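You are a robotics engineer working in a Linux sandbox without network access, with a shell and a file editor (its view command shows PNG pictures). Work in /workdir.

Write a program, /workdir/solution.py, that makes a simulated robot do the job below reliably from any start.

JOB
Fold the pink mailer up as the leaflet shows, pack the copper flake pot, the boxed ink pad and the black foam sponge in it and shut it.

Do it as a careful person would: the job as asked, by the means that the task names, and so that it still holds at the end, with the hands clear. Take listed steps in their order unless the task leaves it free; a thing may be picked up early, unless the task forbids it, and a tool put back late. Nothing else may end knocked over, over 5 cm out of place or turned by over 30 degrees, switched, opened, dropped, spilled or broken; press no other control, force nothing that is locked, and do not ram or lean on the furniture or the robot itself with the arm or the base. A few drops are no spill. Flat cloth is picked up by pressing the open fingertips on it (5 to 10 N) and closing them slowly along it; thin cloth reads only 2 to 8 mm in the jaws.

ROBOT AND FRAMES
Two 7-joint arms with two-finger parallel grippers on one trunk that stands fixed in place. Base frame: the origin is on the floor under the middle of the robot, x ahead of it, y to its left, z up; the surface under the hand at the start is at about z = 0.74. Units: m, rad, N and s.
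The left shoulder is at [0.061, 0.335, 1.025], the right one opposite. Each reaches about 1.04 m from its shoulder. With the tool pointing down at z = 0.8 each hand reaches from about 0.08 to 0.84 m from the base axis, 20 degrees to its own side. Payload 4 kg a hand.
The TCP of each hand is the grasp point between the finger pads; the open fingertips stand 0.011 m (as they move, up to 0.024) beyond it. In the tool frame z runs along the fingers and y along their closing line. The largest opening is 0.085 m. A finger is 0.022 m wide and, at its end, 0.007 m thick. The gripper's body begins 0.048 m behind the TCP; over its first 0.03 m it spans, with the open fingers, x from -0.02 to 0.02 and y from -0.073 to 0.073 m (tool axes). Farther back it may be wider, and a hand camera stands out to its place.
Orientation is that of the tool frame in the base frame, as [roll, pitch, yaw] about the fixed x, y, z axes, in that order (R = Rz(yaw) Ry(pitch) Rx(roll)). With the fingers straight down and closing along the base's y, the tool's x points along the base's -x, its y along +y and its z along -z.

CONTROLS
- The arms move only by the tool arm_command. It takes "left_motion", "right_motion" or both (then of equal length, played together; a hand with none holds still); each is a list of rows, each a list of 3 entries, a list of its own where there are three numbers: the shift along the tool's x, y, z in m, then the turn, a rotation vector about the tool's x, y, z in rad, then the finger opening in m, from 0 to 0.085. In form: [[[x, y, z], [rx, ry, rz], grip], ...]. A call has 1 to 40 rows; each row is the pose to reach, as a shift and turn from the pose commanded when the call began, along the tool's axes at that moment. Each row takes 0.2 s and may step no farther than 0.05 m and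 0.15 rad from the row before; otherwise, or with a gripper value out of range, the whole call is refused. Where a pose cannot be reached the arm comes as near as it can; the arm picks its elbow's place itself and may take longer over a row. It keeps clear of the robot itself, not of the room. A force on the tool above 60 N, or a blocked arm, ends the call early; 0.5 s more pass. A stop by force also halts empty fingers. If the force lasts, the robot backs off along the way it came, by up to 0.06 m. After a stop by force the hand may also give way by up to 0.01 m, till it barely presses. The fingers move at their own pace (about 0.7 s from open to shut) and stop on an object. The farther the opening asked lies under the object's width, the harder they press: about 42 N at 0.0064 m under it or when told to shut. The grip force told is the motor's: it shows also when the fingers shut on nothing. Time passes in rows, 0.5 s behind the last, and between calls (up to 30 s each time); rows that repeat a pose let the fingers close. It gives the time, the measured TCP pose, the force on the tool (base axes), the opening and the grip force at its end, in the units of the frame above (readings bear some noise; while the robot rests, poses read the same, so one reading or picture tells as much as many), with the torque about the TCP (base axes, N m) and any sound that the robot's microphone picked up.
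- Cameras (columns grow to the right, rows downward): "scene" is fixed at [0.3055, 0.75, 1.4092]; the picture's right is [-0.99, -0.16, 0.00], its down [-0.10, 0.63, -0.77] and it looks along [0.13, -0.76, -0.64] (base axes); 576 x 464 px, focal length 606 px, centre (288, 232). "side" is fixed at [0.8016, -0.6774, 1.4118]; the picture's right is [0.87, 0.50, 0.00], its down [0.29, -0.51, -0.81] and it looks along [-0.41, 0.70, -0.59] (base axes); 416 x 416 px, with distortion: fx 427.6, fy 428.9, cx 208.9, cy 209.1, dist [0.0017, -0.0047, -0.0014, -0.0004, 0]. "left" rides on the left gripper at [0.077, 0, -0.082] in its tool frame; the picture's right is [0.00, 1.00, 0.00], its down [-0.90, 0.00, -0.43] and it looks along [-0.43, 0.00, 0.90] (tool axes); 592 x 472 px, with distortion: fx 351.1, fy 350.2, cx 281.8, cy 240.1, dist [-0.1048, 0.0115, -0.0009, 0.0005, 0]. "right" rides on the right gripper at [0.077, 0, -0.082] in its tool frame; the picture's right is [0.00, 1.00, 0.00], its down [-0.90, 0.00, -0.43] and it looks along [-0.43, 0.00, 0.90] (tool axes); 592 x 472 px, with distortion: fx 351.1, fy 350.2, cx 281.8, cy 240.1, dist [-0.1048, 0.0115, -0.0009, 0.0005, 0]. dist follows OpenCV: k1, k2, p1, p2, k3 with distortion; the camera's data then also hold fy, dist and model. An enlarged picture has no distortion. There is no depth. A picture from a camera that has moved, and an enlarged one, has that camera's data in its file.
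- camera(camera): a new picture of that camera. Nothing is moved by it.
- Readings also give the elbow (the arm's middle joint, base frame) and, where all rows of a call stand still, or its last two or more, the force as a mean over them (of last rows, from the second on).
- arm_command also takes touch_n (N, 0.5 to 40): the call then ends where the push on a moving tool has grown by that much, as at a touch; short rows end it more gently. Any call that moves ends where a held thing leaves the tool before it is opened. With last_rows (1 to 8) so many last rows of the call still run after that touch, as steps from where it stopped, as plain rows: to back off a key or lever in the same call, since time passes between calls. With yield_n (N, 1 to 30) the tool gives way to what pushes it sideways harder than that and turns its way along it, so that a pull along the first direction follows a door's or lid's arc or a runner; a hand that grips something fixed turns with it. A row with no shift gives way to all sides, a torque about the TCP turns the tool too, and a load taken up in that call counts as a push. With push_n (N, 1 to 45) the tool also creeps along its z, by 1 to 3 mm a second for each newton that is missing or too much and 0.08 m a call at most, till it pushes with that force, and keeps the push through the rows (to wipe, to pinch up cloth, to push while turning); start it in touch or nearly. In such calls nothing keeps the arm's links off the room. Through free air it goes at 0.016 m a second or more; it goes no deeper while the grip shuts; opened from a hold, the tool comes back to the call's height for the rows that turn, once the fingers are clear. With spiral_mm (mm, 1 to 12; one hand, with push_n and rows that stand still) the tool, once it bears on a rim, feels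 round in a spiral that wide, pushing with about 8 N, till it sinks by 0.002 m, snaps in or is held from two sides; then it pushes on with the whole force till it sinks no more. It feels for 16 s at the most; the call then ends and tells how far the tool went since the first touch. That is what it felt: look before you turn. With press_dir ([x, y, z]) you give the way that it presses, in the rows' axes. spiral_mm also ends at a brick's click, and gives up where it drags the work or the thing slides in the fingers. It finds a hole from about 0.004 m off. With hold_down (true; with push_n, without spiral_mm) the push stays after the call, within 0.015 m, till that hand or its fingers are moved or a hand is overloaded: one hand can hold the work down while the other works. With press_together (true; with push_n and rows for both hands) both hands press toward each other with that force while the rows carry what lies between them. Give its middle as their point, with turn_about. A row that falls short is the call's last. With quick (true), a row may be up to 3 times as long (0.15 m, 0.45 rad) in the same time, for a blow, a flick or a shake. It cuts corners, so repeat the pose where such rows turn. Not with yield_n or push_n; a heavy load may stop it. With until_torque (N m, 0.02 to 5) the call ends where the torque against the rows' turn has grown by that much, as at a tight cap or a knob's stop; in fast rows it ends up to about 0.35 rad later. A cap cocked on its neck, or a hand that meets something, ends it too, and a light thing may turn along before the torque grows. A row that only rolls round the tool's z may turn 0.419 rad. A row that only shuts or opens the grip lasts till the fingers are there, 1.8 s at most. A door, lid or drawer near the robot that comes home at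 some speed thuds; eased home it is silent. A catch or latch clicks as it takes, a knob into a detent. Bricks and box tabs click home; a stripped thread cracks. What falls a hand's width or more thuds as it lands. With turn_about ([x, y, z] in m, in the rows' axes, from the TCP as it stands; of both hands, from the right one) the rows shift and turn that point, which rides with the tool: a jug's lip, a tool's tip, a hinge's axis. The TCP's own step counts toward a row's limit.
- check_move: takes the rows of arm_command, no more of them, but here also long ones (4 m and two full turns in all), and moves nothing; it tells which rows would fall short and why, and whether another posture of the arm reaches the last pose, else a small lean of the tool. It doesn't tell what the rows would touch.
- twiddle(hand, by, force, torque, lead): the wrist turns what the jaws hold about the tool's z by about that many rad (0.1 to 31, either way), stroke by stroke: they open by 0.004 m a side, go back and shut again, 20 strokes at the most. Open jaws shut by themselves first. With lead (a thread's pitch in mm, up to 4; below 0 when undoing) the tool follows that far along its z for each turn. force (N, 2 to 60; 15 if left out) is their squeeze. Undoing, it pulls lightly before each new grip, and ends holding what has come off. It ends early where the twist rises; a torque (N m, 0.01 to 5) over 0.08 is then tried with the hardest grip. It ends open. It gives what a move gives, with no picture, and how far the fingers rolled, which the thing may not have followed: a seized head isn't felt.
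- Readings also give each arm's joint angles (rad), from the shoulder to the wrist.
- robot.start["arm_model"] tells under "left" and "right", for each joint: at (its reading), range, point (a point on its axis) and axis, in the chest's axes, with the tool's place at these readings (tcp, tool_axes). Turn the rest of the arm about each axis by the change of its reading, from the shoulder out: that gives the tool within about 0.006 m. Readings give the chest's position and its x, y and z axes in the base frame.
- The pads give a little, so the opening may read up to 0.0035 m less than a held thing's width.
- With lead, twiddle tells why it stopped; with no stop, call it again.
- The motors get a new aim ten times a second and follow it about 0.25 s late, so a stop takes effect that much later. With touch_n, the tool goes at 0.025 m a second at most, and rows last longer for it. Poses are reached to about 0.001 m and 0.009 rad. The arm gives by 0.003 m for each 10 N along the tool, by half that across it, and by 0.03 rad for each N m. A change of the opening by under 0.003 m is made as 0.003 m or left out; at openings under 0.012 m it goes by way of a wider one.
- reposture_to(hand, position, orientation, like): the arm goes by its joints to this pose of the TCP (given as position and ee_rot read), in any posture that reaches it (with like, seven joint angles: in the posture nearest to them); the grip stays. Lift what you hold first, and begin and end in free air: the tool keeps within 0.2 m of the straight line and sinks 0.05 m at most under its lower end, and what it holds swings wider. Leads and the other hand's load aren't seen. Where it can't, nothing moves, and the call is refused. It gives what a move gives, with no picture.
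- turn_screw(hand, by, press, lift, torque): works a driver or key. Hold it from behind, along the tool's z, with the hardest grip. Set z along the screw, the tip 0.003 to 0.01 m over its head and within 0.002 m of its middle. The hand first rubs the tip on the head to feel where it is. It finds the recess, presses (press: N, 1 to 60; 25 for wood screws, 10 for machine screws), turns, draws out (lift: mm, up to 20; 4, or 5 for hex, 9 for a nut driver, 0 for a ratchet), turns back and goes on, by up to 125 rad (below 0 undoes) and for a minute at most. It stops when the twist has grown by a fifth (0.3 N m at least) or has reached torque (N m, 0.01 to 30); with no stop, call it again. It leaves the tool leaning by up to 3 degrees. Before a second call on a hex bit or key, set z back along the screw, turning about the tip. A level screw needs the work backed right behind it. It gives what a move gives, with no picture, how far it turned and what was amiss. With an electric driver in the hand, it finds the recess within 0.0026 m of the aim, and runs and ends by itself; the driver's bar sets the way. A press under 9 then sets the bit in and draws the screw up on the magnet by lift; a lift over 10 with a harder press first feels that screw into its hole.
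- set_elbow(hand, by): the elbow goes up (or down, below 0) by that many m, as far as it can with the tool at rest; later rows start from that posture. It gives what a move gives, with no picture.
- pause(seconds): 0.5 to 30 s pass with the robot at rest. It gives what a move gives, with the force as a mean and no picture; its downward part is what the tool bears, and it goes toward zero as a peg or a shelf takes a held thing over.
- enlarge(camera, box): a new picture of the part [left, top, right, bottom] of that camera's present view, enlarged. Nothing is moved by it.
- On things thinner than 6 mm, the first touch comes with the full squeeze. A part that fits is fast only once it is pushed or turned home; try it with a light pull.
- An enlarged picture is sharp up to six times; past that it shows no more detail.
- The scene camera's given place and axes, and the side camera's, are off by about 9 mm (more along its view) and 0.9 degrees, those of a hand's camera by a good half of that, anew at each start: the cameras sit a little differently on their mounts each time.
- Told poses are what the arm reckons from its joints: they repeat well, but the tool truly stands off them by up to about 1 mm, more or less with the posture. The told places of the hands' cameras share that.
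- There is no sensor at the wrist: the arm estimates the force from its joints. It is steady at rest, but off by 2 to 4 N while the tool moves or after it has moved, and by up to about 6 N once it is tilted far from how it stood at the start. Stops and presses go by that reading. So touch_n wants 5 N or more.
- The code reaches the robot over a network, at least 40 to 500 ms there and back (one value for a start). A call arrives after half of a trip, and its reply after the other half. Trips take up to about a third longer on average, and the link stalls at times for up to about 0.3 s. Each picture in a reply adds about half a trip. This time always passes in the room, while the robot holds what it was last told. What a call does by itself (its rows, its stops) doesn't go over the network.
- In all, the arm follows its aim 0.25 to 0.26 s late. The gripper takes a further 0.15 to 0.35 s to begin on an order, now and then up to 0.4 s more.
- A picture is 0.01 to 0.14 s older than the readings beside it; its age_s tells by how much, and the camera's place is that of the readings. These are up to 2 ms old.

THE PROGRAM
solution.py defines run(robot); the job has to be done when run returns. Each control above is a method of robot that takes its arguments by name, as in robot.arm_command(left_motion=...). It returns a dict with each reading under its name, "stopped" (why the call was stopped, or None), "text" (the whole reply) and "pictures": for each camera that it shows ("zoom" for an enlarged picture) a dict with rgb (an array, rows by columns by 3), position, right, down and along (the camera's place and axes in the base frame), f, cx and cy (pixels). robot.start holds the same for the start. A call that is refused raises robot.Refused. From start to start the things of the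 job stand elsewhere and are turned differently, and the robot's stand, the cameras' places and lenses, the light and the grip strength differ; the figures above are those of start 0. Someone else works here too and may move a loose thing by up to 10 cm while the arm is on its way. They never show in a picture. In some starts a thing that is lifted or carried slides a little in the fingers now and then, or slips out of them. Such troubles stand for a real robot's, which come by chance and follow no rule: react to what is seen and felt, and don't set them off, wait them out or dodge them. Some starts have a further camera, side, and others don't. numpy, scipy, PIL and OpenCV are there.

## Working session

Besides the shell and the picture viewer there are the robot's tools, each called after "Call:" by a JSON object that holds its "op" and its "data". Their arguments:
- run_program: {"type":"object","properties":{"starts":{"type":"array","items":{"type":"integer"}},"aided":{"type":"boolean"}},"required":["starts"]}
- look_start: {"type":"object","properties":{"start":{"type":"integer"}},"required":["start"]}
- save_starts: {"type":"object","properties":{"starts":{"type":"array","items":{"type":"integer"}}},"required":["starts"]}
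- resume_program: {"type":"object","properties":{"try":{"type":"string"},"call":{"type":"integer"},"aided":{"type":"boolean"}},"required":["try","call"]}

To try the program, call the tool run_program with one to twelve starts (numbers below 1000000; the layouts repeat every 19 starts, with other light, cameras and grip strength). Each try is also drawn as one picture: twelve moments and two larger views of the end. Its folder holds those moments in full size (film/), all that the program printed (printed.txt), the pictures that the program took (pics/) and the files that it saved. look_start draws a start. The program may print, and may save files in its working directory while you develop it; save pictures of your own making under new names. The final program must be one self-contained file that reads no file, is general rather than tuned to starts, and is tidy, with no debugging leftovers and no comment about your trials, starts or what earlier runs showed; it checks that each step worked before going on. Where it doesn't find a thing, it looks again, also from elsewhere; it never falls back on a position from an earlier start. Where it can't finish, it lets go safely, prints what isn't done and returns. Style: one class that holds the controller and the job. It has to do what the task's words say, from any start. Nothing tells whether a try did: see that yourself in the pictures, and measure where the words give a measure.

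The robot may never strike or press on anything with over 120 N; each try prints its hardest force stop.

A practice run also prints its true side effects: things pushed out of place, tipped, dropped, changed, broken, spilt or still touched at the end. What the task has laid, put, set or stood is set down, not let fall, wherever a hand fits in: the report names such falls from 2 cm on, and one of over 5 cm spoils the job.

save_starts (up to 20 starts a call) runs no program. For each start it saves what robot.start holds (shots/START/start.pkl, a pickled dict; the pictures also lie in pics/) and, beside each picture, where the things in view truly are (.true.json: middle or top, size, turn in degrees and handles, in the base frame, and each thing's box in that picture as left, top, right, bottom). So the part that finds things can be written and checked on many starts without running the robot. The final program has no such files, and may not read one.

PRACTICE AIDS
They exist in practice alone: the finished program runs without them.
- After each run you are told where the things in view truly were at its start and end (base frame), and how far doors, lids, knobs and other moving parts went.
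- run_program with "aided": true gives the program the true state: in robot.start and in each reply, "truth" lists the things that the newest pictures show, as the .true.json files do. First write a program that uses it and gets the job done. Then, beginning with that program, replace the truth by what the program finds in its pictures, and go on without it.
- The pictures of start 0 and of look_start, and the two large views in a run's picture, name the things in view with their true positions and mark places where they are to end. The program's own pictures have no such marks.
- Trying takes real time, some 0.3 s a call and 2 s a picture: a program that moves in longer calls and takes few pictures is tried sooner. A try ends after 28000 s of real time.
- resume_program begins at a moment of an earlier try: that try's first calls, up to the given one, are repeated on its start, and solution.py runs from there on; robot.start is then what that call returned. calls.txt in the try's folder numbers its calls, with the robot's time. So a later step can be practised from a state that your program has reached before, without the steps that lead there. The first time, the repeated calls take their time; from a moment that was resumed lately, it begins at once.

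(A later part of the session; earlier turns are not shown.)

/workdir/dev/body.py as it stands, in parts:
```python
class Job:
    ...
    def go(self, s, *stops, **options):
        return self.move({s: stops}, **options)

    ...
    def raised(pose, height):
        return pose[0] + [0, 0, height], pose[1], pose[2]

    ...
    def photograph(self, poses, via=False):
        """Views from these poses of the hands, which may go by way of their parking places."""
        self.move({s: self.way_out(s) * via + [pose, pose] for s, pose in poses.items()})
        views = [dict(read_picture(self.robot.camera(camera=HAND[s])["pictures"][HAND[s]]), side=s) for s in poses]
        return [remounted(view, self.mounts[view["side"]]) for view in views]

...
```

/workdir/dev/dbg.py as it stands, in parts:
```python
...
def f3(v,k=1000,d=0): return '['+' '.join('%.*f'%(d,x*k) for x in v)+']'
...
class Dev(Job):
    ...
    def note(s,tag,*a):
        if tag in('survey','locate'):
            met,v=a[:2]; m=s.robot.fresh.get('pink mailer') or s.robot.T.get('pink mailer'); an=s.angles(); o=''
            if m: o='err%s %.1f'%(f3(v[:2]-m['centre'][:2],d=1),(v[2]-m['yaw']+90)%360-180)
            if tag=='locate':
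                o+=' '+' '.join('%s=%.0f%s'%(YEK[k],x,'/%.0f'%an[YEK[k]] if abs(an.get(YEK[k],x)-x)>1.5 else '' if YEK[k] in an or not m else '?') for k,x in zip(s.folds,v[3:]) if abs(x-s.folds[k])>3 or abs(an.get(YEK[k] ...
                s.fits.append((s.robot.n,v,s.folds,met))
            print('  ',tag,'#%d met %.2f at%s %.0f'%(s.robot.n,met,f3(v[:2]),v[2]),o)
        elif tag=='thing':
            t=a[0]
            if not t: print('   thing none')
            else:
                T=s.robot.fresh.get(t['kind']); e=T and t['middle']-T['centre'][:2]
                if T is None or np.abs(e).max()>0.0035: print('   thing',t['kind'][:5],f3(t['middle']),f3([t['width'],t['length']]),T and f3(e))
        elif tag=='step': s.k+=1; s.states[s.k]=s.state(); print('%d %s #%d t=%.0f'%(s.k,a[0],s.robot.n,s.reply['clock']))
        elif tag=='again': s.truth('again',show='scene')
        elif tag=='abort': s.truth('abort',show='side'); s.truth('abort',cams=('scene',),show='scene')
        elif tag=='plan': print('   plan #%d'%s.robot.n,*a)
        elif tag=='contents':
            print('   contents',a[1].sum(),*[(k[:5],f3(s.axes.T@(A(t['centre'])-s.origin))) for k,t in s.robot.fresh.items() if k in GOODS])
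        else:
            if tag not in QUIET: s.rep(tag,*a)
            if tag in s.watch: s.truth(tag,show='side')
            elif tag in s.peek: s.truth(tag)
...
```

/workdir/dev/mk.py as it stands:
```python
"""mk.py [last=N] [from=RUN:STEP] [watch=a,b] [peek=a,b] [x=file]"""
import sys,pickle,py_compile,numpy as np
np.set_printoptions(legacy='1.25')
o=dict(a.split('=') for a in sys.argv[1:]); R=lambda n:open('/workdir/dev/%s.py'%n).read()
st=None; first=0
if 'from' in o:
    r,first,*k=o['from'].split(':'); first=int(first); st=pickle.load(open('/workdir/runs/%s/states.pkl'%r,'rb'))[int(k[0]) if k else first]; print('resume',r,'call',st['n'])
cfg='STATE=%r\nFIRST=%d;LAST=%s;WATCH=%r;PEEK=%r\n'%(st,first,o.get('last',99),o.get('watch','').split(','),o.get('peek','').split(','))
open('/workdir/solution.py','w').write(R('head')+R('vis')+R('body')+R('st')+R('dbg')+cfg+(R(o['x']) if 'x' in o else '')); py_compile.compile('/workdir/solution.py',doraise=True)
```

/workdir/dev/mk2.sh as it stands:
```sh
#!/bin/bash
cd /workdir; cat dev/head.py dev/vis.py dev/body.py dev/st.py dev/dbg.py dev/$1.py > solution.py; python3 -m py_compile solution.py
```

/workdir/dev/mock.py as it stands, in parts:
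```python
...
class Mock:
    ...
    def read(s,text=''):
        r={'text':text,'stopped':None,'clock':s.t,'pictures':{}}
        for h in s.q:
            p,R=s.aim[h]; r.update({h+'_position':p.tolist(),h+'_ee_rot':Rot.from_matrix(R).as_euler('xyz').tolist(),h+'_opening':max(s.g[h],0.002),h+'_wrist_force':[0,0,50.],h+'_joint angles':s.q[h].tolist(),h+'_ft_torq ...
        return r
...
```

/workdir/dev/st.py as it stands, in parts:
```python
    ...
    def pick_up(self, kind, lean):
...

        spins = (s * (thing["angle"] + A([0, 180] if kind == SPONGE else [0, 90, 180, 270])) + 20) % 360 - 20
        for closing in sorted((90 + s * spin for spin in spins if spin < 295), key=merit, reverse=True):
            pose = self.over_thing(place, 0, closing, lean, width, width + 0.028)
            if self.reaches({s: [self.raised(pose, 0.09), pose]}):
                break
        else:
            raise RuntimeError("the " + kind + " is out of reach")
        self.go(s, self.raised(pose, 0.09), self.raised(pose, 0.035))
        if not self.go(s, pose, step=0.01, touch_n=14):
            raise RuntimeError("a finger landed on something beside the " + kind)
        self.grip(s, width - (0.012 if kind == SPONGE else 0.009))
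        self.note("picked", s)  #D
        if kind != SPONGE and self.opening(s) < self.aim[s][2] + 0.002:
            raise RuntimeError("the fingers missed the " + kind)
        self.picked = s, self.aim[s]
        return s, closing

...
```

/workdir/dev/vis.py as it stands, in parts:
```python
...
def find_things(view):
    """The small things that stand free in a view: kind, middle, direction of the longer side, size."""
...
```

Call:
{"op": "run_program", "data": {"starts": [7,10,14], "aided": true}}

```text
start 7: the program crashed; ended at 117 s after 75 calls; force stops 0; side effects: none; picture: runs/056_start7/film.png
truly, at the start (base frame, m): pink mailer middle [0.531, -0.001, 0.741], turned 111.0 degrees; copper flake pot middle [0.393, 0.274, 0.756], turned -165.0 degrees; pink mailer inside top [0.528, -0.002, 0.743], turned 111.0 degrees; boxed ink pad middle [0.404, -0.306, 0.751], turned -76.0 degrees; black foam sponge middle [0.489, -0.265, 0.749]; pink mailer right inner wall middle [0.463, 0.181, 0.741], turned to 0.0 degrees (shut 90.0, open 0.0); pink mailer right wall top middle [0.475, 0.149, 0.741], turned to 0.0 degrees (shut 90.0, open 0.0); pink mailer right outer wall middle [0.487, 0.116, 0.741], turned to -0.0 degrees (shut 90.0, open 0.0); pink mailer right front ear middle [0.572, 0.137, 0.741], turned to -0.0 degrees (shut 90.0, open 0.0); pink mailer right back ear middle [0.41, 0.076, 0.741], turned to 0.0 degrees (shut 90.0, open 0.0); pink mailer front wall middle [0.613, 0.03, 0.741], turned to 0.0 degrees (shut 90.0, open 0.0); pink mailer left lid wing middle [0.405, -0.161, 0.741], turned to 0.0 degrees (shut 90.0, open 0.0); pink mailer left back ear middle [0.491, -0.139, 0.741], turned to 0.0 degrees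 (shut 90.0, open 0.0); pink mailer left inner wall middle [0.6, -0.182, 0.741], turned to 0.0 degrees (shut 90.0, open 0.0); pink mailer left wall top middle [0.588, -0.15, 0.741], turned to 0.0 degrees (shut 90.0, open 0.0); pink mailer back wall middle [0.449, -0.032, 0.741], turned to -0.0 degrees (shut 90.0, open 0.0)
truly, at the end (base frame, m): pink mailer middle [0.531, -0.001, 0.741], turned 111.0 degrees; copper flake pot middle [0.381, 0.417, 0.756], turned -165.0 degrees; pink mailer inside top [0.528, -0.002, 0.743], turned 111.0 degrees; boxed ink pad middle [0.381, -0.424, 0.751], turned -76.0 degrees; black foam sponge middle [0.5, -0.443, 0.749]; pink mailer right inner wall middle [0.463, 0.181, 0.741], turned to 0.0 degrees (shut 90.0, open 0.0); pink mailer left lid wing middle [0.405, -0.161, 0.741], turned to 0.0 degrees (shut 90.0, open 0.0); pink mailer right wall top middle [0.475, 0.149, 0.741], turned to 0.0 degrees (shut 90.0, open 0.0); pink mailer left back ear middle [0.491, -0.139, 0.741], turned to 0.0 degrees (shut 90.0, open 0.0); pink mailer right outer wall middle [0.487, 0.116, 0.741], turned to -0.0 degrees (shut 90.0, open 0.0); pink mailer left inner wall middle [0.6, -0.182, 0.741], turned to 0.0 degrees (shut 90.0, open 0.0); pink mailer right front ear middle [0.572, 0.137, 0.741], turned to -0.0 degrees (shut 90.0, open 0.0); pink mailer left wall top middle [0.588, -0.15, 0.741], turned to 0.0 degrees (shut 90.0, open 0.0); pink mailer right back ear middle [0.41, 0.076, 0.741], turned to 0.0 degrees (shut 90.0, open 0.0); pink mailer left outer wall middle [0.575, -0.118, 0.741], turned to -0.0 degrees (shut 90.0, open 0.0); pink mailer tuck flap middle [0.291, -0.091, 0.741], turned to -0.0 degrees (shut 90.0, open 0.0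)
truly, parts that move: pink mailer right inner wall turns from 90 (shut) to 0 (open) degrees: 0 at the start, 0 to 0 on the way, 0 at the end; pink mailer right wall top turns from 90 (shut) to 0 (open) degrees: 0 at the start, 0 to 0 on the way, 0 at the end; pink mailer right outer wall turns from 90 (shut) to 0 (open) degrees: -0 at the start, -0 to -0 on the way, -0 at the end; pink mailer right front ear turns from 90 (shut) to 0 (open) degrees: -0 at the start, -0 to -0 on the way, -0 at the end; pink mailer right back ear turns from 90 (shut) to 0 (open) degrees: 0 at the start, 0 to 0 on the way, 0 at the end; pink mailer front wall turns from 90 (shut) to 0 (open) degrees: 0 at the start, 0 to 0 on the way, 0 at the end; pink mailer left lid wing turns from 90 (shut) to 0 (open) degrees: 0 at the start, 0 to 0 on the way, 0 at the end; pink mailer left back ear turns from 90 (shut) to 0 (open) degrees: 0 at the start, 0 to 0 on the way, 0 at the end
   survey #23 met 0.94 at[531 0] -160 err[-0.5 1.4] -0.5
1 clear room round the blank #23 t=48
   thing boxed [404 -302] [38 39] [-0 4]
   thing boxed [404 -302] [37 41] [-0 4]
   locate #74 met 0.98 at[530 0] -159 err[-1.0 1.3] -0.4 
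2 raise the front wall #75 t=117
Traceback (most recent call last):
  File "solution.py", line 1165, in run
    try: b.run(); b.states[b.k+1]=b.state()
         ~~~~~^^
  File "solution.py", line 1067, in run
    self.attempt(*steps[0])
    ~~~~~~~~~~~~^^^^^^^^^^^
  File "solution.py", line 1051, in attempt
    action()
    ~~~~~~^^
  File "solution.py", line 770, in push_front
    s, v, tilt, hold = self.plan_front(lean, to)
                       ~~~~~~~~~~~~~~~^^^^^^^^^^
  File "solution.py", line 763, in plan_front
    lift = [self.at_front_edge(s, v, 0, 0.07, height) for height in (0.12, 0)] * (self.folds["front"] < 6)
           ~~~~~~~~~~~~~~~~~~~~~~~~~~~~~~~~~~~~~~~~~~~~~~~~~~~~~~~~~~~~~~~~~~~~^~~~~~~~~~~~~~~~~~~~~~~~~~~
TypeError: can't multiply sequence by non-int of type 'numpy.bool'

start 10: the program crashed; ended at 138 s after 84 calls; force stops 0; side effects: none; picture: runs/056_start10/film.png
truly, at the start (base frame, m): pink mailer middle [0.35, -0.038, 0.741], turned -82.0 degrees; copper flake pot middle [0.37, 0.272, 0.756], turned -156.0 degrees; pink mailer inside top [0.354, -0.037, 0.743], turned -82.0 degrees; boxed ink pad middle [0.333, -0.406, 0.751], turned -105.0 degrees; black foam sponge middle [0.418, -0.358, 0.749]; pink mailer left back ear middle [0.419, 0.088, 0.741], turned to 0.0 degrees (shut 90.0, open 0.0); pink mailer back wall middle [0.437, -0.025, 0.741], turned to -0.0 degrees (shut 90.0, open 0.0); pink mailer left lid wing middle [0.508, 0.091, 0.741], turned to 0.0 degrees (shut 90.0, open 0.0); pink mailer lid middle [0.523, -0.013, 0.741], turned to -0.0 degrees (shut 90.0, open 0.0); pink mailer left outer wall middle [0.332, 0.086, 0.741], turned to -0.0 degrees (shut 90.0, open 0.0); pink mailer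 tuck flap middle [0.604, -0.001, 0.741], turned to -0.0 degrees (shut 90.0, open 0.0); pink mailer left wall top middle [0.327, 0.12, 0.741], turned to 0.0 degrees (shut 90.0, open 0.0); pink mailer left inner wall middle [0.322, 0.154, 0.741], turned to 0.0 degrees (shut 90.0, open 0.0); pink mailer right lid wing middle [0.538, -0.117, 0.741], turned to 0.0 degrees (shut 90.0, open 0.0); pink mailer right back ear middle [0.452, -0.139, 0.741], turned to 0.0 degrees (shut 90.0, open 0.0); pink mailer left front ear middle [0.248, 0.064, 0.741], turned to -0.0 degrees (shut 90.0, open 0.0)
truly, at the end (base frame, m): pink mailer middle [0.35, -0.038, 0.741], turned -82.0 degrees; copper flake pot middle [0.36, 0.418, 0.756], turned -171.0 degrees; pink mailer inside top [0.354, -0.037, 0.743], turned -82.0 degrees; boxed ink pad middle [0.333, -0.406, 0.751], turned -105.0 degrees; black foam sponge middle [0.44, -0.46, 0.749]; pink mailer right inner wall middle [0.377, -0.23, 0.741], turned to 0.0 degrees (shut 90.0, open 0.0); pink mailer right wall top middle [0.372, -0.196, 0.741], turned to 0.0 degrees (shut 90.0, open 0.0); pink mailer right outer wall middle [0.368, -0.162, 0.741], turned to -0.0 degrees (shut 90.0, open 0.0); pink mailer right back ear middle [0.452, -0.139, 0.741], turned to 0.0 degrees (shut 90.0, open 0.0); pink mailer left inner wall middle [0.322, 0.154, 0.741], turned to 0.0 degrees (shut 90.0, open 0.0); pink mailer right front ear middle [0.28, -0.164, 0.741], turned to -0.0 degrees (shut 90.0, open 0.0); pink mailer left wall top middle [0.327, 0.12, 0.741], turned to 0.0 degrees (shut 90.0, open 0.0); pink mailer right lid wing middle [0.538, -0.117, 0.741], turned to 0.0 degrees (shut 90.0, open 0.0); pink mailer left back ear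 middle [0.419, 0.088, 0.741], turned to 0.0 degrees (shut 90.0, open 0.0); pink mailer left lid wing middle [0.508, 0.091, 0.741], turned to 0.0 degrees (shut 90.0, open 0.0); pink mailer left outer wall middle [0.332, 0.086, 0.741], turned to -0.0 degrees (shut 90.0, open 0.0)
truly, parts that move: pink mailer left back ear turns from 90 (shut) to 0 (open) degrees: 0 at the start, 0 to 0 on the way, 0 at the end; pink mailer back wall turns from 90 (shut) to 0 (open) degrees: -0 at the start, -0 to -0 on the way, -0 at the end; pink mailer left lid wing turns from 90 (shut) to 0 (open) degrees: 0 at the start, 0 to 0 on the way, 0 at the end; pink mailer lid turns from 90 (shut) to 0 (open) degrees: -0 at the start, -0 to -0 on the way, -0 at the end; pink mailer left outer wall turns from 90 (shut) to 0 (open) degrees: -0 at the start, -0 to -0 on the way, -0 at the end; pink mailer tuck flap turns from 90 (shut) to 0 (open) degrees: -0 at the start, -0 to -0 on the way, -0 at the end; pink mailer left wall top turns from 90 (shut) to 0 (open) degrees: 0 at the start, 0 to 0 on the way, 0 at the end; pink mailer left inner wall turns from 90 (shut) to 0 (open) degrees: 0 at the start, 0 to 0 on the way, 0 at the end
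   survey #23 met 0.94 at[349 -38] 8 err[-0.8 0.1] -0.0
1 clear room round the blank #23 t=58
   >> 50 stopped in row 4 (left hand): the force on the tool changed by as much as was asked; the commanded pose now lies on the row's line
While trying to clear room round the blank: a finger landed on something beside the copper flake pot
   locate #59 met 0.98 at[349 -38] 8 err[-0.8 0.3] 0.1 
  #63 again  ('[1 -0 1]', 0, 0)
   thing coppe [323 330] [40 42] [-4 5]
   locate #83 met 0.98 at[349 -38] 8 err[-0.6 0.4] 0.1 
2 raise the front wall #84 t=138
Traceback (most recent call last):
  File "solution.py", line 1165, in run
    try: b.run(); b.states[b.k+1]=b.state()
         ~~~~~^^
  File "solution.py", line 1067, in run
    self.attempt(*steps[0])
    ~~~~~~~~~~~~^^^^^^^^^^^
  File "solution.py", line 1051, in attempt
    action()
    ~~~~~~^^
  File "solution.py", line 770, in push_front
    s, v, tilt, hold = self.plan_front(lean, to)
                       ~~~~~~~~~~~~~~~^^^^^^^^^^
  File "solution.py", line 763, in plan_front
    lift = [self.at_front_edge(s, v, 0, 0.07, height) for height in (0.12, 0)] * (self.folds["front"] < 6)
           ~~~~~~~~~~~~~~~~~~~~~~~~~~~~~~~~~~~~~~~~~~~~~~~~~~~~~~~~~~~~~~~~~~~~^~~~~~~~~~~~~~~~~~~~~~~~~~~
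TypeError: can't multiply sequence by non-int of type 'numpy.bool'

start 14: the program crashed; ended at 163 s after 98 calls; force stops 0; side effects: none; picture: runs/056_start14/film.png
truly, at the start (base frame, m): pink mailer middle [0.566, 0.035, 0.741], turned -29.0 degrees; copper flake pot middle [0.468, 0.332, 0.756], turned -164.0 degrees; pink mailer inside top [0.568, 0.039, 0.743], turned -29.0 degrees; boxed ink pad middle [0.493, -0.274, 0.751], turned -66.0 degrees; black foam sponge middle [0.595, -0.34, 0.749]; pink mailer left back ear middle [0.508, 0.167, 0.741], turned to 0.0 degrees (shut 90.0, open 0.0); pink mailer left lid wing middle [0.56, 0.239, 0.741], turned to 0.0 degrees (shut 90.0, open 0.0); pink mailer left wall top middle [0.427, 0.114, 0.741], turned to 0.0 degrees (shut 90.0, open 0.0); pink mailer left outer wall middle [0.457, 0.097, 0.741], turned to -0.0 degrees (shut 90.0, open 0.0); pink mailer left inner wall middle [0.397, 0.131, 0.741], turned to 0.0 degrees (shut 90.0, open 0.0); pink mailer back wall middle [0.609, 0.112, 0.741], turned to -0.0 degrees (shut 90.0, open 0.0); pink mailer lid middle [0.652, 0.187, 0.741], turned to -0.0 degrees (shut 90.0, open 0.0); pink mailer right front ear middle [0.623, -0.097, 0.741], turned to -0.0 degrees (shut 90.0, open 0.0); pink mailer tuck flap middle [0.692, 0.259, 0.741], turned to -0.0 degrees (shut 90.0, open 0.0); pink mailer left front ear middle [0.423, 0.017, 0.741], turned to -0.0 degrees (shut 90.0, open 0.0); pink mailer front wall middle [0.523, -0.041, 0.741], turned to 0.0 degrees (shut 90.0, open 0.0)
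truly, at the end (base frame, m): pink mailer middle [0.566, 0.035, 0.741], turned -29.0 degrees; copper flake pot middle [0.459, 0.439, 0.756], turned -163.0 degrees; pink mailer inside top [0.568, 0.039, 0.743], turned -29.0 degrees; boxed ink pad middle [0.481, -0.443, 0.751], turned -66.0 degrees; black foam sponge middle [0.597, -0.444, 0.749]; pink mailer left lid wing middle [0.56, 0.239, 0.741], turned to 0.0 degrees (shut 90.0, open 0.0); pink mailer left back ear middle [0.508, 0.167, 0.741], turned to 0.0 degrees (shut 90.0, open 0.0); pink mailer left inner wall middle [0.397, 0.131, 0.741], turned to 0.0 degrees (shut 90.0, open 0.0); pink mailer left wall top middle [0.427, 0.114, 0.741], turned to 0.0 degrees (shut 90.0, open 0.0); pink mailer left outer wall middle [0.457, 0.097, 0.741], turned to -0.0 degrees (shut 90.0, open 0.0); pink mailer lid middle [0.652, 0.187, 0.741], turned to -0.0 degrees (shut 90.0, open 0.0); pink mailer tuck flap middle [0.692, 0.259, 0.741], turned to -0.0 degrees (shut 90.0, open 0.0); pink mailer back wall middle [0.609, 0.112, 0.741], turned to -0.0 degrees (shut 90.0, open 0.0); pink mailer right front ear middle [0.623, -0.097, 0.741], turned to -0.0 degrees (shut 90.0, open 0.0); pink mailer front wall middle [0.523, -0.041, 0.741], turned to 0.0 degrees (shut 90.0, open 0.0); pink mailer left front ear middle [0.423, 0.017, 0.741], turned to -0.0 degrees (shut 90.0, open 0.0)
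truly, parts that move: pink mailer left back ear turns from 90 (shut) to 0 (open) degrees: 0 at the start, 0 to 0 on the way, 0 at the end; pink mailer left lid wing turns from 90 (shut) to 0 (open) degrees: 0 at the start, 0 to 0 on the way, 0 at the end; pink mailer left wall top turns from 90 (shut) to 0 (open) degrees: 0 at the start, 0 to 0 on the way, 0 at the end; pink mailer left outer wall turns from 90 (shut) to 0 (open) degrees: -0 at the start, -0 to -0 on the way, -0 at the end; pink mailer left inner wall turns from 90 (shut) to 0 (open) degrees: 0 at the start, 0 to 0 on the way, 0 at the end; pink mailer back wall turns from 90 (shut) to 0 (open) degrees: -0 at the start, -0 to -0 on the way, -0 at the end; pink mailer lid turns from 90 (shut) to 0 (open) degrees: -0 at the start, -0 to -0 on the way, -0 at the end; pink mailer right front ear turns from 90 (shut) to 0 (open) degrees: -0 at the start, -0 to -0 on the way, -0 at the end
   survey #23 met 0.95 at[566 37] 61 err[-0.0 1.6] -0.5
1 clear room round the blank #23 t=50
   thing boxed [495 -269] [40 40] [2 5]
While trying to clear room round the blank: the fingers missed the copper flake pot
   locate #59 met 0.98 at[566 37] 61 err[-0.3 1.8] -0.4 
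  #63 again  ('[-1 -1 1]', 0, 0)
   thing coppe [559 341] [40 43] [6 3]
   thing coppe [554 342] [40 40] [1 4]
   thing boxed [493 -270] [37 41] [0 4]
   locate #97 met 0.98 at[566 37] 61 err[-0.3 1.7] -0.4 
2 raise the front wall #98 t=163
Traceback (most recent call last):
  File "solution.py", line 1165, in run
    try: b.run(); b.states[b.k+1]=b.state()
         ~~~~~^^
  File "solution.py", line 1067, in run
    self.attempt(*steps[0])
    ~~~~~~~~~~~~^^^^^^^^^^^
  File "solution.py", line 1051, in attempt
    action()
    ~~~~~~^^
  File "solution.py", line 770, in push_front
    s, v, tilt, hold = self.plan_front(lean, to)
                       ~~~~~~~~~~~~~~~^^^^^^^^^^
  File "solution.py", line 763, in plan_front
    lift = [self.at_front_edge(s, v, 0, 0.07, height) for height in (0.12, 0)] * (self.folds["front"] < 6)
           ~~~~~~~~~~~~~~~~~~~~~~~~~~~~~~~~~~~~~~~~~~~~~~~~~~~~~~~~~~~~~~~~~~~~^~~~~~~~~~~~~~~~~~~~~~~~~~~
TypeError: can't multiply sequence by non-int of type 'numpy.bool'
```

```bash
ls /workdir/runs | tail -4
```

```text
055_start8
056_start10
056_start14
056_start7
```

```bash
cd /workdir && python3 - <<'E'
p='dev/st.py'; t=open(p).read()
t=t.replace('''for height in (0.12, 0)] * (self.folds["front"] < 6)''','''for height in (0.12, 0) if self.folds["front"] < 6]''')
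t=t.replace('''        self.go(s, self.raised(pose, 0.09), self.raised(pose, 0.035))
        if not''','''        view, = self.photograph({s: self.raised(pose, 0.09)})
        self.note("hover", view, kind, place)  #D
        if not any(np.linalg.norm(other["middle"] - place) < 0.015 for other in find_things(view)):
            print("   HOVER: not there")  #D
        self.go(s, self.raised(pose, 0.035))
        if not''')
open(p,'w').write(t)
p='dev/dbg.py'; t=open(p).read()
t=t.replace("""        elif tag=='step':""","""        elif tag=='hover':
            T=s.robot.fresh.get(a[1]); print('   hover',a[1][:5],T and f3(a[2]-T['centre'][:2]),[f3(t['middle']-a[2]) for t in find_things(a[0])])
        elif tag=='step':""")
open(p,'w').write(t)
E
python3 dev/mk.py
```

```text
(no output)
```

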